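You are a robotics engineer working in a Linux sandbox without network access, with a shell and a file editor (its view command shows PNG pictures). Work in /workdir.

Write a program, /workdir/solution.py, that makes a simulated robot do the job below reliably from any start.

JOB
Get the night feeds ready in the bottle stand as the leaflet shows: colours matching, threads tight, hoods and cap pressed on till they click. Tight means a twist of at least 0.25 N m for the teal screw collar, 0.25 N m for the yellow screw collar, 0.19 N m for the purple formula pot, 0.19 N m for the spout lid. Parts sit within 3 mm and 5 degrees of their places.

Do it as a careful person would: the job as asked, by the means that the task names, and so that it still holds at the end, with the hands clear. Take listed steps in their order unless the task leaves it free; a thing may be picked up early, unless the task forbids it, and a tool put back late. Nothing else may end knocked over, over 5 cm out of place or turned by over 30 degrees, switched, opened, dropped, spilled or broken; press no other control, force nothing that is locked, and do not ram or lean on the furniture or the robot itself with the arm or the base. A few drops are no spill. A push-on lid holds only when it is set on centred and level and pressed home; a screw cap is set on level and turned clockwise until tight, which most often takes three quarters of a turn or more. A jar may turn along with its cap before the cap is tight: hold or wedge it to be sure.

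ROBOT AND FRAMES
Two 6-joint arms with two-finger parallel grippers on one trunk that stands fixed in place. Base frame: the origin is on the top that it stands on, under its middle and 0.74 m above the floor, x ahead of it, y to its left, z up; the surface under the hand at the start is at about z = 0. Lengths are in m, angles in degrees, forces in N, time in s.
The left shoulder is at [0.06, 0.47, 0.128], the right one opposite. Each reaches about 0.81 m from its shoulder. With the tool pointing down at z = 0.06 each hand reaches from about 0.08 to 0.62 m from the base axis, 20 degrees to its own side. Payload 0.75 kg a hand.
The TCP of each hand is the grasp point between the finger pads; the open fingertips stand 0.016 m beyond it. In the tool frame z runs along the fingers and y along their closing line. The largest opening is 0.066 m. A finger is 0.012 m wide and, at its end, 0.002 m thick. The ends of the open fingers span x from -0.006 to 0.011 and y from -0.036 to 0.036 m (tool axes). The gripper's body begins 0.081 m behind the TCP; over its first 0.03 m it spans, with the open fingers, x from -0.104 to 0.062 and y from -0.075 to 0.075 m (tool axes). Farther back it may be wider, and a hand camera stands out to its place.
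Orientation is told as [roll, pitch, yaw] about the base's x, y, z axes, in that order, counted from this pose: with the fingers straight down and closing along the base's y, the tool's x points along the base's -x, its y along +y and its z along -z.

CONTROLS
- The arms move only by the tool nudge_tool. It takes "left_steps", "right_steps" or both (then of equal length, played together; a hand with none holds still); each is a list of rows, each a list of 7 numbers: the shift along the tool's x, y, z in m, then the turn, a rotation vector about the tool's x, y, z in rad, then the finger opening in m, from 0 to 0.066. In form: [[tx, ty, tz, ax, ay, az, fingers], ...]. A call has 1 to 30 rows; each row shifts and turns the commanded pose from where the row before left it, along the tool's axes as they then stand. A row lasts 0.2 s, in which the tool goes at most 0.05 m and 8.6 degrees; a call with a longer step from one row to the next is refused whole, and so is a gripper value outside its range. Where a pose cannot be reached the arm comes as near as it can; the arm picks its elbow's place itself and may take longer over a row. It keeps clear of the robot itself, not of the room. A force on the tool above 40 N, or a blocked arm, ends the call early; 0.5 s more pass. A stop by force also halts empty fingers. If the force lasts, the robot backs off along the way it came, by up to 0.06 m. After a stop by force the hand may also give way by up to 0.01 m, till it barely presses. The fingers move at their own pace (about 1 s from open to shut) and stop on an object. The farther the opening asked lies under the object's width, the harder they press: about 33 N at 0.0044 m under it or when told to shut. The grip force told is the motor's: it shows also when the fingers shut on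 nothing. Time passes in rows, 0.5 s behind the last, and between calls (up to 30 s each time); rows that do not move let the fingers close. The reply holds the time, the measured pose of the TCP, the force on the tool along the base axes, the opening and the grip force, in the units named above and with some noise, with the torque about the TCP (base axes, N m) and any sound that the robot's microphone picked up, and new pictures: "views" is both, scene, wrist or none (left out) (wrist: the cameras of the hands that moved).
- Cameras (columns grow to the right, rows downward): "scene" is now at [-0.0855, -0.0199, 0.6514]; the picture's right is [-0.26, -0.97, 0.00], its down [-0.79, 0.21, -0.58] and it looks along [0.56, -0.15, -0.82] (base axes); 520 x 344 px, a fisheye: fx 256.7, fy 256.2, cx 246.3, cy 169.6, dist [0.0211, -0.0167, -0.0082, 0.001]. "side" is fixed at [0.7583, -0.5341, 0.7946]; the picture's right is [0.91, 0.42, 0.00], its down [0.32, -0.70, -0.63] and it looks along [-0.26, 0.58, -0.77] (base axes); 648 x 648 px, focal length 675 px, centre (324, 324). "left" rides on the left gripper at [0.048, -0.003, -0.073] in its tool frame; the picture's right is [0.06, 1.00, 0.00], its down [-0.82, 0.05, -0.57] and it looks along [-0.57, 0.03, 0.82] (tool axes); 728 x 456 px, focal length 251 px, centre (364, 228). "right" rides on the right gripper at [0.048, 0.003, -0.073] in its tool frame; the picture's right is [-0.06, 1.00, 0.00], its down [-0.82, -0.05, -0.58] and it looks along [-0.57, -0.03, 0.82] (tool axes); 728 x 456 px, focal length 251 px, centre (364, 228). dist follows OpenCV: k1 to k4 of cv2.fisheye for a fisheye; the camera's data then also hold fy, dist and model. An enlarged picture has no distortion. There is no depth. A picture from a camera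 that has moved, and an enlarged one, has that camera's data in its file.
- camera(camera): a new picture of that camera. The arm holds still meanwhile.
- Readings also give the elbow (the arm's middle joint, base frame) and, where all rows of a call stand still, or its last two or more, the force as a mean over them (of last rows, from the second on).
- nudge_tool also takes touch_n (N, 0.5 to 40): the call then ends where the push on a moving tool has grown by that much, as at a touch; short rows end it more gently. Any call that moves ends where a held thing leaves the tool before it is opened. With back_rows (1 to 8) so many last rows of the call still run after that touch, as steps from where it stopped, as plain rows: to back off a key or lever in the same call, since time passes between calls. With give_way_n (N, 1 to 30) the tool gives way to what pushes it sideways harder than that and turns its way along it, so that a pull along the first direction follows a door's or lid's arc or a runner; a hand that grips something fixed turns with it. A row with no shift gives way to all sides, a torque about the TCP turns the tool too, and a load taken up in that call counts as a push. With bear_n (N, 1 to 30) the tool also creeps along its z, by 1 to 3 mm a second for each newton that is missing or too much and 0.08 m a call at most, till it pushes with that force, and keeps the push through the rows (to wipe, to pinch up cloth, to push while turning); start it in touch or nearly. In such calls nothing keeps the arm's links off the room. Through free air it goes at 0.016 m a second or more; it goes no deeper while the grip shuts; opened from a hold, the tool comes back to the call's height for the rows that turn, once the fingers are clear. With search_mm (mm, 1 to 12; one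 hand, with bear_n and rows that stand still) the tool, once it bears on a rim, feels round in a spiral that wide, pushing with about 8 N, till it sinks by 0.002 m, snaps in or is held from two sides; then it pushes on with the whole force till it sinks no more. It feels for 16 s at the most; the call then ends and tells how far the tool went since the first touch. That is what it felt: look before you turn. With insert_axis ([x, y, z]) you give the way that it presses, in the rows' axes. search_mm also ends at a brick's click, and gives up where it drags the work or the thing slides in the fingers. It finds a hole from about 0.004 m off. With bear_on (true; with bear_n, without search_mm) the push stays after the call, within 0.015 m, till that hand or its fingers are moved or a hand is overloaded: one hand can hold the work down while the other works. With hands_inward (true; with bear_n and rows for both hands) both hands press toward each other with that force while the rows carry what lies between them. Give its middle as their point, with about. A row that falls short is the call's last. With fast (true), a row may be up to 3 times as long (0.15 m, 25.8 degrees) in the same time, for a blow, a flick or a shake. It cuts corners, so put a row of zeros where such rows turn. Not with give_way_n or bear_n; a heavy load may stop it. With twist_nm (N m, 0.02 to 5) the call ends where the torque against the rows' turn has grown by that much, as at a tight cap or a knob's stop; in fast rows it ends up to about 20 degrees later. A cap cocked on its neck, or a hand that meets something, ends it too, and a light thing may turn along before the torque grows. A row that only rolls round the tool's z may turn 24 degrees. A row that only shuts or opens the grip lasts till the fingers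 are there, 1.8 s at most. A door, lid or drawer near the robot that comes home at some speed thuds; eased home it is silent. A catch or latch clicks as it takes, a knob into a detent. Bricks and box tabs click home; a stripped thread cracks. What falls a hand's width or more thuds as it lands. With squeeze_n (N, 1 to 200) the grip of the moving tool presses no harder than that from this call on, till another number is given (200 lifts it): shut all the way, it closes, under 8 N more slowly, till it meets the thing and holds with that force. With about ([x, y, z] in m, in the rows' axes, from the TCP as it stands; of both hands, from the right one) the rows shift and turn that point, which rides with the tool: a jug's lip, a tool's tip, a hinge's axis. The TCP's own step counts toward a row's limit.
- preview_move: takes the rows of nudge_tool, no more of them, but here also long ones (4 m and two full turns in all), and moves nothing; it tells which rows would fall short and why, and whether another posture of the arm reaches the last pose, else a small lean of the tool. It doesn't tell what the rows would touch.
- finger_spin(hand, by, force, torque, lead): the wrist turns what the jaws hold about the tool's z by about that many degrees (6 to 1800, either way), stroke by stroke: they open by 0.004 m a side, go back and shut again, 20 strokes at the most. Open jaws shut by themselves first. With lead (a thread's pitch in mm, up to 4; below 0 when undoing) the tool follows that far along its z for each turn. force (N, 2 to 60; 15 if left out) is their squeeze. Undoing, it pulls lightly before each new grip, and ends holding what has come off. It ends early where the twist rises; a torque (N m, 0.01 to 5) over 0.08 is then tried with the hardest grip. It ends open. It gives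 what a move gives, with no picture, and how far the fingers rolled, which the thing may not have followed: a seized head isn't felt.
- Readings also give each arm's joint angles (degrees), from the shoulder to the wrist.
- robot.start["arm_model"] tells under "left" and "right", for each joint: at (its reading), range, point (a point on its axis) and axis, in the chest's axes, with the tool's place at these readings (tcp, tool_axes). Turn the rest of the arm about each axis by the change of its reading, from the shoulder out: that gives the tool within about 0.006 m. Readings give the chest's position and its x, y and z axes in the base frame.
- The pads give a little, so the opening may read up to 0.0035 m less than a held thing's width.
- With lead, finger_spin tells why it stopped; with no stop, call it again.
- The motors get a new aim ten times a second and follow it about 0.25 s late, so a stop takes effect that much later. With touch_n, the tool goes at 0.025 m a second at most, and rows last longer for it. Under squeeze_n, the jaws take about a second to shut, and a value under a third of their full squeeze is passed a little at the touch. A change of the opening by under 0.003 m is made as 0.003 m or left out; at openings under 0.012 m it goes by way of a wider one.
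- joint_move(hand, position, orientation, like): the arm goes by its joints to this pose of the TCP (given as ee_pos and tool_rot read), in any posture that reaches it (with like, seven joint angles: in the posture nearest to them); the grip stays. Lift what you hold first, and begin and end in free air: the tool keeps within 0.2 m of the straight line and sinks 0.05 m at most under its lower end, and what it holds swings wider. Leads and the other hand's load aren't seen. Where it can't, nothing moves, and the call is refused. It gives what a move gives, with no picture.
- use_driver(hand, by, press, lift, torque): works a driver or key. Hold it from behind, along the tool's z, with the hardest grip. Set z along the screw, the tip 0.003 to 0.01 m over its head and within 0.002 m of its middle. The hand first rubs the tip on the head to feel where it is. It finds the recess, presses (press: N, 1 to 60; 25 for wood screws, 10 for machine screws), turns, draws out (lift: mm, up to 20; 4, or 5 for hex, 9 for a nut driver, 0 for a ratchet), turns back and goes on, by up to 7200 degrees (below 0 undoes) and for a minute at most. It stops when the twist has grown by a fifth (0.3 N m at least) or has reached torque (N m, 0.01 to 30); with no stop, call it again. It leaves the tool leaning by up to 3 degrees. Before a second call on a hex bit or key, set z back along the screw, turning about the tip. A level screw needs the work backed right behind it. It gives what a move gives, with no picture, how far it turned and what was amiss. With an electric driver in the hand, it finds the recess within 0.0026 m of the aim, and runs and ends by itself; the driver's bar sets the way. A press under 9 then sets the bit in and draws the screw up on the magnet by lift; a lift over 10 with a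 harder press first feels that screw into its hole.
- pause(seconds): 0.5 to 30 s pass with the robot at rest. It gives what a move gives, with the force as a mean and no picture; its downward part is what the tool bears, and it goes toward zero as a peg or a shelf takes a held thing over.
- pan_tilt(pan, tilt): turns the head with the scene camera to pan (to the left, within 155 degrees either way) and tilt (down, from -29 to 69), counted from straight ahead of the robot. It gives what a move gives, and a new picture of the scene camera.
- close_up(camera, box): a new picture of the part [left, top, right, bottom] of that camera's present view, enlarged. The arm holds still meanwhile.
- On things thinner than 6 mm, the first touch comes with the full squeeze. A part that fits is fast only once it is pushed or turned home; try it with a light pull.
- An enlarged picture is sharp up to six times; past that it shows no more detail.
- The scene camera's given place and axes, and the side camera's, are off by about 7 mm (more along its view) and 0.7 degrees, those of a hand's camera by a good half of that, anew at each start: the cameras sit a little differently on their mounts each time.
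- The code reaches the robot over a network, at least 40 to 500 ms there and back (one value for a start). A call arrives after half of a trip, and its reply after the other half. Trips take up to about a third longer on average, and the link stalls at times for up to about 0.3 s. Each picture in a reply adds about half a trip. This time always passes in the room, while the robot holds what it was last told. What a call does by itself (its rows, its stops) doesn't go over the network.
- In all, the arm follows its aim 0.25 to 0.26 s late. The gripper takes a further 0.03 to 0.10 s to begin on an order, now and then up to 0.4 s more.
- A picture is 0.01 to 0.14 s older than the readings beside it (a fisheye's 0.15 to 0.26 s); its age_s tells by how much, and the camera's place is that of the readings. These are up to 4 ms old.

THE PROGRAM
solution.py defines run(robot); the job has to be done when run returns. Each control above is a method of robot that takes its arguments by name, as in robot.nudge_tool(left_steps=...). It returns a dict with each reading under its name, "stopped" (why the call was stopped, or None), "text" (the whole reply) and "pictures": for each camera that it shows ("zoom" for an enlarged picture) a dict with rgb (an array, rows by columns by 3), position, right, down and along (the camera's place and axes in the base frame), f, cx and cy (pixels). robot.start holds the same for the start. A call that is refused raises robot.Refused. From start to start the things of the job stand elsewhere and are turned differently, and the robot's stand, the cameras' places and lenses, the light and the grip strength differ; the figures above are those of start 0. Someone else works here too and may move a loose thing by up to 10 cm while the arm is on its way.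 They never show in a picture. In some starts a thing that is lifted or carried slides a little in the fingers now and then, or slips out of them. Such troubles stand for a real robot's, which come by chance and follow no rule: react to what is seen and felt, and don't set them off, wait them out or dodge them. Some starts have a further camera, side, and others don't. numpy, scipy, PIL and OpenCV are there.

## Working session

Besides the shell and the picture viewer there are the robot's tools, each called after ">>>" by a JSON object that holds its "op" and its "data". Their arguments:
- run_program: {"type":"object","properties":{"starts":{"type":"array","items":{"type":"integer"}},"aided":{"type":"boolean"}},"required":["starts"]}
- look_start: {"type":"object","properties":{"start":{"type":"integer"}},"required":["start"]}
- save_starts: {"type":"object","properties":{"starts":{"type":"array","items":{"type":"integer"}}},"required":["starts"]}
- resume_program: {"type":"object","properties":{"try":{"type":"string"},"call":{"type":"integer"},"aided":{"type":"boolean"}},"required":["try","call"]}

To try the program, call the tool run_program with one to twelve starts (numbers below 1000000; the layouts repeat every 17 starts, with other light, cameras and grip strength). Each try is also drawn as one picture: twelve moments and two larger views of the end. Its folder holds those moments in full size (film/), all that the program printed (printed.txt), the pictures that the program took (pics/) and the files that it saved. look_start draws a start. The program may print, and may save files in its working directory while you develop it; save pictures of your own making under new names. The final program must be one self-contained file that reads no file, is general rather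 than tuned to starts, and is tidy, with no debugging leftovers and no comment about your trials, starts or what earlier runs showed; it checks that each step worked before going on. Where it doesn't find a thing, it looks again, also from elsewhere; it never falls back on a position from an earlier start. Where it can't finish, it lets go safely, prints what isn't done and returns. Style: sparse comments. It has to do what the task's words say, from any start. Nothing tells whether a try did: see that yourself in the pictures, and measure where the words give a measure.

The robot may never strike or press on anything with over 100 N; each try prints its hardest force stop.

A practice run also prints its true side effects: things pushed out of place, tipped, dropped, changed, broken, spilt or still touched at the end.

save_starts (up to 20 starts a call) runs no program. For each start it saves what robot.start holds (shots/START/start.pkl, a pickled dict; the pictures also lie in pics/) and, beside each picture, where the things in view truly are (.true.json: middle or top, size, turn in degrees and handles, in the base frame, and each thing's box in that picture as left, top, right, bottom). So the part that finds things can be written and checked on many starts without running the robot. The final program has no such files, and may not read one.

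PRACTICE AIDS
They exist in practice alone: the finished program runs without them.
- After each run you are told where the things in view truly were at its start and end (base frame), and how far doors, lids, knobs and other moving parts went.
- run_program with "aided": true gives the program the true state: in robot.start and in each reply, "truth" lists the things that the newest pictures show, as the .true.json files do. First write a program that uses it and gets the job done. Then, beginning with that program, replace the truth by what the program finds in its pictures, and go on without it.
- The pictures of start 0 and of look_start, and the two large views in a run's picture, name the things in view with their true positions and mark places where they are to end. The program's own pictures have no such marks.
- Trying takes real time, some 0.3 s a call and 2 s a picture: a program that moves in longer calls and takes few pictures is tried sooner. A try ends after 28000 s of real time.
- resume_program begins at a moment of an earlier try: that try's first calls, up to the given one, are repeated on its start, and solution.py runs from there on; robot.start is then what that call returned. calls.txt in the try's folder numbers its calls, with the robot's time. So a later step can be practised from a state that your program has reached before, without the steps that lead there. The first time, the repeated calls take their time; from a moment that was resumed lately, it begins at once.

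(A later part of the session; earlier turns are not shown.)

>>> {"op": "run_program", "data": {"starts": [140,141,142,143,144,145,146,147,148,149], "aided": false}}

```text
start 140: the program ran to its end; ended at 1810 s after 1033 calls; force stops 0; side effects: none; picture: runs/042_start140/film.png
truly, at the start (base frame, m): bottle stand middle [0.533, 0.042, 0.018], turned 87.0 degrees; teal feeding bottle middle [0.448, -0.352, 0.054], turned 102.0 degrees; vent tube middle [0.606, -0.237, 0.017], turned -6.0 degrees; silicone teat middle [0.508, -0.258, 0.024], turned 12.0 degrees; yellow feeding bottle middle [0.413, -0.203, 0.054], turned 170.0 degrees; vent tube middle [0.569, -0.164, 0.045], turned 12.0 degrees; silicone teat middle [0.508, -0.19, 0.024], turned 2.0 degrees; pink formula pot middle [0.562, -0.329, 0.025], turned 102.0 degrees; teal screw collar middle [0.606, 0.25, 0.014], turned 0.0 degrees; teal bottle hood middle [0.45, 0.25, 0.031], turned 0.0 degrees; yellow screw collar middle [0.606, 0.33, 0.014], turned 0.0 degrees; yellow bottle hood middle [0.45, 0.33, 0.031], turned 0.0 degrees; purple formula pot middle [0.458, 0.41, 0.029], turned 90.0 degrees; spout lid middle [0.567, 0.41, 0.023], turned 90.0 degrees; spout cap middle [0.528, 0.29, 0.012], turned 0.0 degrees; green toddler t-shirt middle [0.501, -0.52, 0.022], its own corners (two of the hem, then the upper outer ends) [[0.455, -0.464, 0.016], [0.487, -0.467, 0.001], [0.472, -0.523, 0.001], [0.604, -0.466, 0.001]], the middle of its top edge [0.516, -0.554, 0.004], 23% lying open
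truly, at the end (base frame, m): bottle stand middle [0.532, 0.044, 0.018], turned 88.0 degrees; teal feeding bottle middle [0.528, -0.041, 0.062], turned 103.0 degrees; vent tube middle [0.535, 0.13, 0.084], turned 114.0 degrees; silicone teat middle [0.534, 0.13, 0.134], turned 65.0 degrees; yellow feeding bottle middle [0.535, 0.129, 0.062], turned 130.0 degrees; vent tube middle [0.529, -0.041, 0.084], turned -16.0 degrees; silicone teat middle [0.529, -0.041, 0.134], turned -12.0 degrees; pink formula pot middle [0.531, 0.045, 0.033], turned 173.0 degrees; teal screw collar middle [0.528, -0.041, 0.109], turned -42.0 degrees; teal bottle hood middle [0.528, -0.041, 0.138], turned -72.0 degrees; yellow screw collar middle [0.535, 0.129, 0.109], turned -41.0 degrees; yellow bottle hood middle [0.535, 0.129, 0.138], turned -49.0 degrees; purple formula pot middle [0.531, 0.045, 0.071], turned 70.0 degrees; spout lid middle [0.531, 0.045, 0.107], turned 80.0 degrees; spout cap middle [0.531, 0.045, 0.124], turned -12.0 degrees; green toddler t-shirt middle [0.501, -0.52, 0.022], its own corners (two of the hem, then the upper outer ends) [[0.455, -0.464, 0.016], [0.487, -0.467, 0.001], [0.472, -0.523, 0.001], [0.604, -0.466, 0.001]], the middle of its top edge [0.516, -0.554, 0.004], 23% lying open
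The night feeds are ready.

start 141: the program ran to its end; ended at 2344 s after 1036 calls; force stops 0; side effects: none; picture: runs/042_start141/film.png
truly, at the start (base frame, m): bottle stand middle [0.533, 0.04, 0.018], turned 97.0 degrees; teal feeding bottle middle [0.434, -0.337, 0.054], turned 94.0 degrees; vent tube middle [0.574, -0.257, 0.045], turned -177.0 degrees; silicone teat middle [0.506, -0.252, 0.024], turned 4.0 degrees; yellow feeding bottle middle [0.428, -0.257, 0.054], turned 134.0 degrees; vent tube middle [0.434, -0.16, 0.018], turned 93.0 degrees; silicone teat middle [0.5, -0.172, 0.024], turned 4.0 degrees; pink formula pot middle [0.551, -0.328, 0.025], turned 94.0 degrees; teal screw collar middle [0.606, 0.25, 0.014], turned 0.0 degrees; teal bottle hood middle [0.45, 0.25, 0.031], turned 0.0 degrees; yellow screw collar middle [0.606, 0.33, 0.014], turned 0.0 degrees; yellow bottle hood middle [0.45, 0.33, 0.031], turned 0.0 degrees; purple formula pot middle [0.458, 0.41, 0.029], turned 90.0 degrees; spout lid middle [0.567, 0.41, 0.023], turned 90.0 degrees; spout cap middle [0.528, 0.29, 0.012], turned 0.0 degrees; night feed leaflet middle [0.182, 0.044, 0.133], turned 96.0 degrees
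truly, at the end (base frame, m): bottle stand middle [0.532, 0.04, 0.018], turned 97.0 degrees; teal feeding bottle middle [0.543, -0.044, 0.062], turned 93.0 degrees; vent tube middle [0.543, -0.044, 0.084], turned -180.0 degrees; silicone teat middle [0.52, 0.125, 0.134], turned 71.0 degrees; yellow feeding bottle middle [0.52, 0.125, 0.062], turned 100.0 degrees; vent tube middle [0.52, 0.125, 0.084], turned 152.0 degrees; silicone teat middle [0.543, -0.044, 0.134], turned -35.0 degrees; pink formula pot middle [0.532, 0.04, 0.033], turned -158.0 degrees; teal screw collar middle [0.543, -0.044, 0.109], turned -39.0 degrees; teal bottle hood middle [0.543, -0.044, 0.138], turned -97.0 degrees; yellow screw collar middle [0.52, 0.125, 0.109], turned -45.0 degrees; yellow bottle hood middle [0.52, 0.125, 0.138], turned -56.0 degrees; purple formula pot middle [0.532, 0.04, 0.071], turned 63.0 degrees; spout lid middle [0.532, 0.04, 0.107], turned 88.0 degrees; spout cap middle [0.532, 0.04, 0.124], turned -12.0 degrees; green toddler t-shirt middle [0.501, -0.52, 0.022], its own corners (two of the hem, then the upper outer ends) [[0.455, -0.464, 0.016], [0.487, -0.467, 0.001], [0.472, -0.523, 0.001], [0.604, -0.466, 0.001]], the middle of its top edge [0.516, -0.554, 0.004], 23% lying open
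The teal hood is not where it was; looking again.
The pink base pot cannot be gripped where it lies; looking again.
The night feeds are ready.

start 142: the program ran to its end; ended at 1955 s after 1083 calls; force stops 0; side effects: none; picture: runs/042_start142/film.png
truly, at the start (base frame, m): bottle stand middle [0.515, 0.041, 0.018], turned 96.0 degrees; teal feeding bottle middle [0.442, -0.34, 0.054], turned 90.0 degrees; vent tube middle [0.598, -0.261, 0.045], turned 0.0 degrees; silicone teat middle [0.52, -0.261, 0.024], turned 0.0 degrees; yellow feeding bottle middle [0.43, -0.171, 0.054], turned -17.0 degrees; vent tube middle [0.374, -0.298, 0.018], turned -119.0 degrees; silicone teat middle [0.548, -0.174, 0.024], turned -73.0 degrees; pink formula pot middle [0.559, -0.341, 0.025], turned 90.0 degrees; teal screw collar middle [0.606, 0.25, 0.014], turned 0.0 degrees; teal bottle hood middle [0.45, 0.25, 0.031], turned 0.0 degrees; yellow screw collar middle [0.606, 0.33, 0.014], turned 0.0 degrees; yellow bottle hood middle [0.45, 0.33, 0.031], turned 0.0 degrees; purple formula pot middle [0.458, 0.41, 0.029], turned 90.0 degrees; spout lid middle [0.567, 0.41, 0.023], turned 90.0 degrees; spout cap middle [0.528, 0.29, 0.012], turned 0.0 degrees; night feed leaflet middle [0.171, -0.027, 0.133], turned 91.0 degrees
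truly, at the end (base frame, m): bottle stand middle [0.514, 0.042, 0.018], turned 96.0 degrees; teal feeding bottle middle [0.523, -0.043, 0.062], turned 89.0 degrees; vent tube middle [0.523, -0.042, 0.084], turned -5.0 degrees; silicone teat middle [0.506, 0.126, 0.134], turned 92.0 degrees; yellow feeding bottle middle [0.506, 0.126, 0.062], turned -36.0 degrees; vent tube middle [0.506, 0.126, 0.084], turned 156.0 degrees; silicone teat middle [0.523, -0.042, 0.134], turned -95.0 degrees; pink formula pot middle [0.514, 0.042, 0.033], turned 166.0 degrees; teal screw collar middle [0.523, -0.043, 0.109], turned -28.0 degrees; teal bottle hood middle [0.523, -0.043, 0.138], turned -72.0 degrees; yellow screw collar middle [0.506, 0.126, 0.109], turned -35.0 degrees; yellow bottle hood middle [0.506, 0.126, 0.138], turned -56.0 degrees; purple formula pot middle [0.514, 0.042, 0.071], turned 84.0 degrees; spout lid middle [0.514, 0.042, 0.107], turned 82.0 degrees; spout cap middle [0.514, 0.042, 0.124], turned -64.0 degrees; green toddler t-shirt middle [0.501, -0.52, 0.022], its own corners (two of the hem, then the upper outer ends) [[0.455, -0.464, 0.016], [0.487, -0.467, 0.001], [0.472, -0.523, 0.001], [0.604, -0.466, 0.001]], the middle of its top edge [0.516, -0.554, 0.004], 23% lying open
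The white lid does not sit on the purple top pot; looking again.
The white lid does not sit on the purple top pot; looking again.
The night feeds are ready.

start 143: the program ran to its end; ended at 1950 s after 1094 calls; force stops 0; side effects: none; picture: runs/042_start143/film.png
truly, at the start (base frame, m): bottle stand middle [0.508, 0.05, 0.018], turned 90.0 degrees; teal feeding bottle middle [0.41, -0.308, 0.054], turned 79.0 degrees; vent tube middle [0.583, -0.204, 0.017], turned -112.0 degrees; silicone teat middle [0.501, -0.244, 0.024], turned -11.0 degrees; yellow feeding bottle middle [0.424, -0.23, 0.054], turned 119.0 degrees; vent tube middle [0.59, -0.122, 0.016], turned -31.0 degrees; silicone teat middle [0.468, -0.137, 0.024], turned 158.0 degrees; pink formula pot middle [0.525, -0.33, 0.025], turned 79.0 degrees; teal screw collar middle [0.606, 0.25, 0.014], turned 0.0 degrees; teal bottle hood middle [0.45, 0.25, 0.031], turned 0.0 degrees; yellow screw collar middle [0.606, 0.33, 0.014], turned 0.0 degrees; yellow bottle hood middle [0.45, 0.33, 0.031], turned 0.0 degrees; purple formula pot middle [0.458, 0.41, 0.029], turned 90.0 degrees; spout lid middle [0.567, 0.41, 0.023], turned 90.0 degrees; spout cap middle [0.528, 0.29, 0.012], turned 0.0 degrees; night feed leaflet middle [0.189, 0.006, 0.133], turned 100.0 degrees
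truly, at the end (base frame, m): bottle stand middle [0.506, 0.051, 0.018], turned 90.0 degrees; teal feeding bottle middle [0.506, -0.035, 0.062], turned 72.0 degrees; vent tube middle [0.506, -0.034, 0.084], turned 89.0 degrees; silicone teat middle [0.506, -0.034, 0.134], turned -17.0 degrees; yellow feeding bottle middle [0.505, 0.137, 0.062], turned 96.0 degrees; vent tube middle [0.506, 0.137, 0.084], turned 0.0 degrees; silicone teat middle [0.505, 0.137, 0.134], turned 178.0 degrees; pink formula pot middle [0.506, 0.051, 0.033], turned 173.0 degrees; teal screw collar middle [0.506, -0.035, 0.109], turned -34.0 degrees; teal bottle hood middle [0.506, -0.035, 0.138], turned -73.0 degrees; yellow screw collar middle [0.505, 0.137, 0.109], turned -42.0 degrees; yellow bottle hood middle [0.505, 0.137, 0.138], turned -56.0 degrees; purple formula pot middle [0.506, 0.051, 0.071], turned 89.0 degrees; spout lid middle [0.506, 0.051, 0.107], turned 96.0 degrees; spout cap middle [0.506, 0.051, 0.124], turned -49.0 degrees; green toddler t-shirt middle [0.501, -0.52, 0.022], its own corners (two of the hem, then the upper outer ends) [[0.455, -0.464, 0.016], [0.487, -0.467, 0.001], [0.472, -0.523, 0.001], [0.604, -0.466, 0.001]], the middle of its top edge [0.516, -0.554, 0.004], 23% lying open
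The left arm stopped in row 6 (left hand): the held thing left the tool; looking again.
The night feeds are ready.

start 144: the program ran to its end; ended at 2019 s after 1095 calls; force stops 0; side effects: none; picture: runs/042_start144/film.png
truly, at the start (base frame, m): bottle stand middle [0.516, 0.048, 0.018], turned 89.0 degrees; teal feeding bottle middle [0.45, -0.31, 0.054], turned 90.0 degrees; vent tube middle [0.566, -0.237, 0.017], turned 176.0 degrees; silicone teat middle [0.505, -0.212, 0.024], turned -73.0 degrees; yellow feeding bottle middle [0.369, -0.198, 0.05], turned -16.0 degrees; vent tube middle [0.617, -0.086, 0.015], turned 11.0 degrees; silicone teat middle [0.487, -0.143, 0.024], turned 171.0 degrees; pink formula pot middle [0.567, -0.31, 0.025], turned 90.0 degrees; teal screw collar middle [0.606, 0.25, 0.014], turned 0.0 degrees; teal bottle hood middle [0.45, 0.25, 0.031], turned 0.0 degrees; yellow screw collar middle [0.606, 0.33, 0.014], turned 0.0 degrees; yellow bottle hood middle [0.45, 0.33, 0.031], turned 0.0 degrees; purple formula pot middle [0.458, 0.41, 0.029], turned 90.0 degrees; spout lid middle [0.567, 0.41, 0.023], turned 90.0 degrees; spout cap middle [0.528, 0.29, 0.012], turned 0.0 degrees; night feed leaflet middle [0.186, -0.012, 0.133], turned 83.0 degrees
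truly, at the end (base frame, m): bottle stand middle [0.514, 0.048, 0.018], turned 89.0 degrees; teal feeding bottle middle [0.513, -0.038, 0.062], turned 84.0 degrees; vent tube middle [0.512, -0.038, 0.084], turned 115.0 degrees; silicone teat middle [0.516, 0.133, 0.134], turned -32.0 degrees; yellow feeding bottle middle [0.517, 0.133, 0.062], turned -62.0 degrees; vent tube middle [0.516, 0.133, 0.084], turned 133.0 degrees; silicone teat middle [0.512, -0.038, 0.134], turned 137.0 degrees; pink formula pot middle [0.514, 0.048, 0.033], turned 171.0 degrees; teal screw collar middle [0.513, -0.038, 0.109], turned -47.0 degrees; teal bottle hood middle [0.513, -0.038, 0.138], turned -70.0 degrees; yellow screw collar middle [0.517, 0.133, 0.109], turned -41.0 degrees; yellow bottle hood middle [0.517, 0.133, 0.138], turned -57.0 degrees; purple formula pot middle [0.514, 0.048, 0.071], turned 58.0 degrees; spout lid middle [0.514, 0.048, 0.107], turned 77.0 degrees; spout cap middle [0.514, 0.048, 0.124], turned -8.0 degrees; green toddler t-shirt middle [0.501, -0.52, 0.022], its own corners (two of the hem, then the upper outer ends) [[0.455, -0.464, 0.016], [0.487, -0.467, 0.001], [0.472, -0.523, 0.001], [0.604, -0.466, 0.001]], the middle of its top edge [0.516, -0.554, 0.004], 23% lying open
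The pink base pot is not where it was; looking again.
The night feeds are ready.

start 145: the program ran to its end; ended at 2109 s after 1124 calls; force stops 0; side effects: none; picture: runs/042_start145/film.png
truly, at the start (base frame, m): bottle stand middle [0.513, 0.054, 0.018], turned 83.0 degrees; teal feeding bottle middle [0.455, -0.324, 0.054], turned 89.0 degrees; vent tube middle [0.613, -0.247, 0.045], turned -1.0 degrees; silicone teat middle [0.535, -0.246, 0.024], turned -1.0 degrees; yellow feeding bottle middle [0.369, -0.184, 0.05], turned -53.0 degrees; vent tube middle [0.604, -0.146, 0.018], turned -92.0 degrees; silicone teat middle [0.502, -0.159, 0.024], turned -158.0 degrees; pink formula pot middle [0.572, -0.326, 0.025], turned 89.0 degrees; teal screw collar middle [0.597, 0.261, 0.014], turned 1.0 degrees; teal bottle hood middle [0.441, 0.259, 0.031], turned 1.0 degrees; yellow screw collar middle [0.596, 0.341, 0.014], turned 1.0 degrees; yellow bottle hood middle [0.44, 0.339, 0.031], turned 1.0 degrees; purple formula pot middle [0.447, 0.419, 0.029], turned 91.0 degrees; spout lid middle [0.556, 0.421, 0.023], turned 91.0 degrees; spout cap middle [0.519, 0.3, 0.012], turned 1.0 degrees; night feed leaflet middle [0.189, 0.047, 0.133], turned 96.0 degrees
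truly, at the end (base frame, m): bottle stand middle [0.511, 0.055, 0.018], turned 84.0 degrees; teal feeding bottle middle [0.502, -0.029, 0.062], turned 78.0 degrees; vent tube middle [0.502, -0.029, 0.084], turned -1.0 degrees; silicone teat middle [0.52, 0.14, 0.134], turned 49.0 degrees; yellow feeding bottle middle [0.52, 0.139, 0.062], turned -105.0 degrees; vent tube middle [0.52, 0.139, 0.084], turned -44.0 degrees; silicone teat middle [0.502, -0.029, 0.134], turned -169.0 degrees; pink formula pot middle [0.51, 0.055, 0.033], turned -171.0 degrees; teal screw collar middle [0.502, -0.029, 0.109], turned -93.0 degrees; teal bottle hood middle [0.502, -0.029, 0.138], turned -71.0 degrees; yellow screw collar middle [0.52, 0.139, 0.109], turned -41.0 degrees; yellow bottle hood middle [0.52, 0.139, 0.138], turned -54.0 degrees; purple formula pot middle [0.51, 0.055, 0.071], turned 91.0 degrees; spout lid middle [0.51, 0.055, 0.107], turned 90.0 degrees; spout cap middle [0.51, 0.055, 0.124], turned 27.0 degrees; green toddler t-shirt middle [0.501, -0.52, 0.022], its own corners (two of the hem, then the upper outer ends) [[0.455, -0.464, 0.016], [0.487, -0.467, 0.001], [0.472, -0.523, 0.001], [0.604, -0.466, 0.001]], the middle of its top edge [0.516, -0.554, 0.004], 23% lying open
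The teal bottle is not where it was; looking again.
The blue vent does not sit on the yellow bottle; looking again.
The night feeds are ready.

start 146: the program ran to its end; ended at 2561 s after 1222 calls; force stops 6, the hardest at 43 N; side effects: none; picture: runs/042_start146/film.png
truly, at the start (base frame, m): bottle stand middle [0.508, 0.05, 0.018], turned 90.0 degrees; teal feeding bottle middle [0.457, -0.345, 0.054], turned 91.0 degrees; vent tube middle [0.463, -0.16, 0.015], turned 171.0 degrees; silicone teat middle [0.534, -0.263, 0.024], turned 1.0 degrees; yellow feeding bottle middle [0.369, -0.212, 0.05], turned -11.0 degrees; vent tube middle [0.595, -0.147, 0.015], turned 144.0 degrees; silicone teat middle [0.532, -0.183, 0.024], turned 1.0 degrees; pink formula pot middle [0.574, -0.342, 0.025], turned 91.0 degrees; teal screw collar middle [0.602, 0.252, 0.014], turned 2.0 degrees; teal bottle hood middle [0.446, 0.247, 0.031], turned 2.0 degrees; yellow screw collar middle [0.599, 0.331, 0.014], turned 2.0 degrees; yellow bottle hood middle [0.444, 0.327, 0.031], turned 2.0 degrees; purple formula pot middle [0.449, 0.407, 0.029], turned 92.0 degrees; spout lid middle [0.558, 0.41, 0.023], turned 92.0 degrees; spout cap middle [0.523, 0.289, 0.012], turned 2.0 degrees; night feed leaflet middle [0.179, 0.028, 0.133], turned 89.0 degrees
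truly, at the end (base frame, m): bottle stand middle [0.507, 0.052, 0.018], turned 90.0 degrees; teal feeding bottle middle [0.508, -0.033, 0.062], turned 77.0 degrees; vent tube middle [0.508, -0.033, 0.084], turned 133.0 degrees; silicone teat middle [0.508, -0.033, 0.134], turned -17.0 degrees; yellow feeding bottle middle [0.506, 0.138, 0.062], turned -39.0 degrees; vent tube middle [0.506, 0.138, 0.084], turned 12.0 degrees; silicone teat middle [0.507, 0.137, 0.134], turned 24.0 degrees; pink formula pot middle [0.506, 0.052, 0.033], turned 154.0 degrees; teal screw collar middle [0.508, -0.033, 0.109], turned -47.0 degrees; teal bottle hood middle [0.508, -0.033, 0.138], turned -78.0 degrees; yellow screw collar middle [0.506, 0.138, 0.109], turned -37.0 degrees; yellow bottle hood middle [0.506, 0.138, 0.138], turned -54.0 degrees; purple formula pot middle [0.506, 0.052, 0.071], turned 45.0 degrees; spout lid middle [0.506, 0.052, 0.107], turned 39.0 degrees; spout cap middle [0.506, 0.052, 0.124], turned -54.0 degrees; green toddler t-shirt middle [0.501, -0.52, 0.022], its own corners (two of the hem, then the upper outer ends) [[0.455, -0.464, 0.016], [0.487, -0.467, 0.001], [0.472, -0.523, 0.001], [0.604, -0.466, 0.001]], the middle of its top edge [0.516, -0.554, 0.004], 23% lying open
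The fingers did not close on the blue vent; looking again.
The white lid has turned in the fingers; looking again.
While starting afresh, the left arm stopped in row 25 (left hand): the force on the tool passed its limit at 40 N (the readings are from after the stop).
While starting afresh, the left arm stopped in row 5 (left hand): the force on the tool passed its limit at 40 N (the readings are from after the stop).
While starting afresh, the left arm stopped in row 5 (left hand): the force on the tool passed its limit at 41 N (the readings are from after the stop).
While starting afresh, the left arm stopped in row 5 (left hand): the force on the tool passed its limit at 40 N (the readings are from after the stop).
While starting afresh, the left arm stopped in row 5 (left hand): the force on the tool passed its limit at 40 N (the readings are from after the stop).
While starting afresh, the left arm stopped in row 5 (left hand): the force on the tool passed its limit at 43 N (the readings are from after the stop).
The white lid is not where it was; looking again.
The night feeds are ready.

start 147: the program ran to its end; ended at 1958 s after 1094 calls; force stops 0; side effects: none; picture: runs/042_start147/film.png
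truly, at the start (base frame, m): bottle stand middle [0.508, 0.05, 0.018], turned 90.0 degrees; teal feeding bottle middle [0.45, -0.31, 0.054], turned 90.0 degrees; vent tube middle [0.599, -0.246, 0.017], turned 96.0 degrees; silicone teat middle [0.528, -0.23, 0.024], turned 0.0 degrees; yellow feeding bottle middle [0.446, -0.17, 0.054], turned -82.0 degrees; vent tube middle [0.616, -0.084, 0.018], turned -149.0 degrees; silicone teat middle [0.528, -0.15, 0.024], turned 0.0 degrees; pink formula pot middle [0.567, -0.31, 0.025], turned 90.0 degrees; teal screw collar middle [0.606, 0.25, 0.014], turned 0.0 degrees; teal bottle hood middle [0.45, 0.25, 0.031], turned 0.0 degrees; yellow screw collar middle [0.606, 0.33, 0.014], turned 0.0 degrees; yellow bottle hood middle [0.45, 0.33, 0.031], turned 0.0 degrees; purple formula pot middle [0.458, 0.41, 0.029], turned 90.0 degrees; spout lid middle [0.567, 0.41, 0.023], turned 90.0 degrees; spout cap middle [0.528, 0.29, 0.012], turned 0.0 degrees; night feed leaflet middle [0.169, 0.072, 0.133], turned 88.0 degrees
truly, at the end (base frame, m): bottle stand middle [0.507, 0.051, 0.018], turned 91.0 degrees; teal feeding bottle middle [0.508, -0.034, 0.062], turned 81.0 degrees; vent tube middle [0.508, -0.034, 0.084], turned -169.0 degrees; silicone teat middle [0.506, 0.136, 0.134], turned 40.0 degrees; yellow feeding bottle middle [0.506, 0.137, 0.062], turned -104.0 degrees; vent tube middle [0.507, 0.137, 0.084], turned 100.0 degrees; silicone teat middle [0.508, -0.034, 0.134], turned -31.0 degrees; pink formula pot middle [0.507, 0.051, 0.033], turned -161.0 degrees; teal screw collar middle [0.508, -0.034, 0.109], turned -46.0 degrees; teal bottle hood middle [0.508, -0.034, 0.138], turned -71.0 degrees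; yellow screw collar middle [0.506, 0.137, 0.109], turned -39.0 degrees; yellow bottle hood middle [0.506, 0.137, 0.138], turned -56.0 degrees; purple formula pot middle [0.507, 0.051, 0.071], turned 100.0 degrees; spout lid middle [0.507, 0.051, 0.107], turned 110.0 degrees; spout cap middle [0.507, 0.051, 0.124], turned -46.0 degrees; green toddler t-shirt middle [0.501, -0.52, 0.022], its own corners (two of the hem, then the upper outer ends) [[0.455, -0.464, 0.016], [0.487, -0.467, 0.001], [0.472, -0.523, 0.001], [0.604, -0.466, 0.001]], the middle of its top edge [0.516, -0.554, 0.004], 23% lying open
The night feeds are ready.

start 148: the program ran to its end; ended at 2182 s after 1061 calls; force stops 0; side effects: none; picture: runs/042_start148/film.png
truly, at the start (base frame, m): bottle stand middle [0.508, 0.05, 0.018], turned 90.0 degrees; teal feeding bottle middle [0.427, -0.321, 0.054], turned 93.0 degrees; vent tube middle [0.523, -0.152, 0.018], turned -103.0 degrees; silicone teat middle [0.501, -0.238, 0.024], turned 3.0 degrees; yellow feeding bottle middle [0.409, -0.07, 0.05], turned -146.0 degrees; vent tube middle [0.597, -0.238, 0.017], turned -25.0 degrees; silicone teat middle [0.617, -0.055, 0.02], turned -50.0 degrees; pink formula pot middle [0.544, -0.316, 0.025], turned 93.0 degrees; teal screw collar middle [0.584, 0.256, 0.014], turned 1.0 degrees; teal bottle hood middle [0.428, 0.254, 0.031], turned 1.0 degrees; yellow screw collar middle [0.583, 0.336, 0.014], turned 1.0 degrees; yellow bottle hood middle [0.427, 0.334, 0.031], turned 1.0 degrees; purple formula pot middle [0.434, 0.414, 0.029], turned 91.0 degrees; spout lid middle [0.543, 0.415, 0.023], turned 91.0 degrees; spout cap middle [0.505, 0.295, 0.012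], turned 1.0 degrees; night feed leaflet middle [0.174, 0.093, 0.133], turned 85.0 degrees
truly, at the end (base frame, m): bottle stand middle [0.506, 0.051, 0.018], turned 91.0 degrees; teal feeding bottle middle [0.506, -0.034, 0.062], turned 88.0 degrees; vent tube middle [0.506, -0.034, 0.084], turned 146.0 degrees; silicone teat middle [0.506, -0.033, 0.134], turned -6.0 degrees; yellow feeding bottle middle [0.505, 0.137, 0.062], turned -138.0 degrees; vent tube middle [0.505, 0.137, 0.084], turned 162.0 degrees; silicone teat middle [0.505, 0.137, 0.134], turned -24.0 degrees; pink formula pot middle [0.506, 0.052, 0.033], turned 180.0 degrees; teal screw collar middle [0.506, -0.034, 0.109], turned -95.0 degrees; teal bottle hood middle [0.506, -0.034, 0.138], turned -71.0 degrees; yellow screw collar middle [0.505, 0.137, 0.109], turned -39.0 degrees; yellow bottle hood middle [0.505, 0.137, 0.138], turned -51.0 degrees; purple formula pot middle [0.506, 0.052, 0.071], turned 99.0 degrees; spout lid middle [0.506, 0.052, 0.107], turned 83.0 degrees; spout cap middle [0.506, 0.052, 0.124], turned -52.0 degrees; green toddler t-shirt middle [0.501, -0.52, 0.022], its own corners (two of the hem, then the upper outer ends) [[0.455, -0.464, 0.016], [0.487, -0.467, 0.001], [0.472, -0.523, 0.001], [0.604, -0.466, 0.001]], the middle of its top edge [0.516, -0.554, 0.004], 23% lying open
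The white lid does not sit on the purple top pot; looking again.
The night feeds are ready.

start 149: the program ran to its end; ended at 2044 s after 1134 calls; force stops 0; side effects: none; picture: runs/042_start149/film.png
truly, at the start (base frame, m): bottle stand middle [0.511, 0.052, 0.018], turned 87.0 degrees; teal feeding bottle middle [0.453, -0.341, 0.054], turned 90.0 degrees; vent tube middle [0.462, -0.168, 0.017], turned 64.0 degrees; silicone teat middle [0.531, -0.261, 0.024], turned 0.0 degrees; yellow feeding bottle middle [0.444, -0.265, 0.054], turned -21.0 degrees; vent tube middle [0.609, -0.091, 0.014], turned -159.0 degrees; silicone teat middle [0.531, -0.181, 0.024], turned 0.0 degrees; pink formula pot middle [0.57, -0.341, 0.025], turned 90.0 degrees; teal screw collar middle [0.602, 0.254, 0.014], turned 0.0 degrees; teal bottle hood middle [0.446, 0.253, 0.031], turned 0.0 degrees; yellow screw collar middle [0.602, 0.334, 0.014], turned 0.0 degrees; yellow bottle hood middle [0.446, 0.333, 0.031], turned 0.0 degrees; purple formula pot middle [0.453, 0.413, 0.029], turned 90.0 degrees; spout lid middle [0.562, 0.413, 0.023], turned 90.0 degrees; spout cap middle [0.524, 0.293, 0.012], turned 0.0 degrees; night feed leaflet middle [0.172, -0.04, 0.133], turned 86.0 degrees
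truly, at the end (base frame, m): bottle stand middle [0.511, 0.055, 0.018], turned 87.0 degrees; teal feeding bottle middle [0.507, -0.03, 0.062], turned 44.0 degrees; vent tube middle [0.507, -0.03, 0.084], turned 57.0 degrees; silicone teat middle [0.507, -0.03, 0.134], turned -3.0 degrees; yellow feeding bottle middle [0.515, 0.14, 0.062], turned 81.0 degrees; vent tube middle [0.515, 0.14, 0.084], turned 109.0 degrees; silicone teat middle [0.515, 0.14, 0.134], turned 95.0 degrees; pink formula pot middle [0.511, 0.054, 0.033], turned -165.0 degrees; teal screw collar middle [0.507, -0.03, 0.109], turned -35.0 degrees; teal bottle hood middle [0.507, -0.03, 0.138], turned -70.0 degrees; yellow screw collar middle [0.515, 0.14, 0.109], turned -35.0 degrees; yellow bottle hood middle [0.515, 0.14, 0.138], turned -54.0 degrees; purple formula pot middle [0.511, 0.054, 0.071], turned 77.0 degrees; spout lid middle [0.511, 0.054, 0.107], turned 90.0 degrees; spout cap middle [0.511, 0.054, 0.124], turned -54.0 degrees; green toddler t-shirt middle [0.501, -0.52, 0.022], its own corners (two of the hem, then the upper outer ends) [[0.455, -0.464, 0.016], [0.487, -0.467, 0.001], [0.472, -0.523, 0.001], [0.604, -0.466, 0.001]], the middle of its top edge [0.516, -0.554, 0.004], 23% lying open
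The right arm stopped in row 6 (right hand): the held thing left the tool; looking again.
The cream teat is not where it was; looking again.
The night feeds are ready.
```

```bash
cd /workdir; cd dev; ./sum.sh 042_start146 | tr '|' '\n' | cut -c1-200 | tail -45; cat sum.sh; cat n.sh
```

```text
217:teat r30 w31 stop 14
240:teat l30 w31 18
=[0.3 -0.1 69.5] 0.3
265:collar l30 w55 19
=[-0.2 0.4 94.0] 0.3
SCREW 0 l:col20/35@44-120
SCREW 26.0 r:col17/60@88+0 l:bot44/50@256+28
402:collar l40 w55 18
=[-0.3 -0.3 93.4] 0.3
SCREW 0 r:col20/35@76-104
SCREW 30.0 r:bot42/60@68+0 l:col20/35@292-32
552:hood l50 w56 20
=[0.7 -1.9 11.8] 2.8
594 <snap>
597:hood l35 w56 22
=[-0.4 -0.1 12.4] 0.3
632 <snap>
635:base pot r30 w54 stop 11
661:base pot l55 w54 15
=[0.0 0.6 0.0] 0.2
694:base pot l60 w54 15
717:top pot l25 w54 23
=[-0.1 0.4 39.1] 0.6
SCREW 32.0 r:bas36/60@56+0 l:top51/35@280-88
883:lid l25 w21 24
946 SETBACK ('pink', 'lid') the white lid has turned in the fingers
949 TEXT stopped in row 25 (left hand): the force on the tool passed its limit at 40 N (the readings are from after the stop); the commanded pose is n
951 TEXT stopped in row 5 (left hand): the force on the tool passed its limit at 40 N (the readings are from after the stop); the commanded pose is no
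953 TEXT stopped in row 5 (left hand): the force on the tool passed its limit at 41 N (the readings are from after the stop); the commanded pose is no
955 TEXT stopped in row 5 (left hand): the force on the tool passed its limit at 40 N (the readings are from after the stop); the commanded pose is no
957 TEXT stopped in row 5 (left hand): the force on the tool passed its limit at 40 N (the readings are from after the stop); the commanded pose is no
959 TEXT stopped in row 5 (left hand): the force on the tool passed its limit at 43 N (the readings are from after the stop); the commanded pose is no
960 TEXT stopped in row 5 (left hand): the force on the tool changed by as much as was asked; the commanded pose now lies on the row's line, as far al
962 RECOVERED astray []
962:lid l35 w21 24
965 SETBACK ('pink', 'lid') the white lid is not where it was
978 RECOVERED astray []
978:base pot l25 w54 27
SCREW 36.0 l:bas36/60@276+0 r:lid28/40@148-104
1148:base pot l35 w21 23
=[-2.0 1.3 0.1] 0.3
1178:cap l25 w28 22
=[-0.0 -0.8 29.0] 0.5
1214 <snap>
1222 RECOVERED astray []
#!/bin/bash
# short digest of runs: sum.sh 026
for d in /workdir/runs/$1*; do echo "== $(basename $d)"; grep -h "SETBACK\|RECOVERED\|SITS\|TEXT\|PLAN\|SCREW\|Error" $d/notes.txt | sed -E 's/^ *([0-9]+) +[0-9.]+ +/\1 /; s/  +/ /g; s/ seats .*//; s/TEXT None \[.heard: (.*).\]/<\1>/; s/^([0-9]+) PLAN [a-z]+ ([a-z ]+) (l|r)[a-z]+ /\1:\2 \3/; s/^[0-9]+ SITS [a-z ]+/=/; s/^[0-9]+ SCREW [a-z ]+/SCREW /; s/[(]'"'"'(l|r)[a-z]+'"'"', /\1/g; s/\.0$//' | cut -c1-150 | paste -sd'|' ; done
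#!/bin/bash
# n.sh RUN from to [width]: notes between two call numbers, without trims
awk -v a=$2 -v b=$3 '$1>=a && $1<=b' /workdir/runs/$1/notes.txt | grep -v " trim \|SNAP" | sed -E 's/^ *([0-9]+) +[0-9.]+ +/\1 /; s/  +/ /g' | cut -c1-${4:-130} | head -${5:-60}
```

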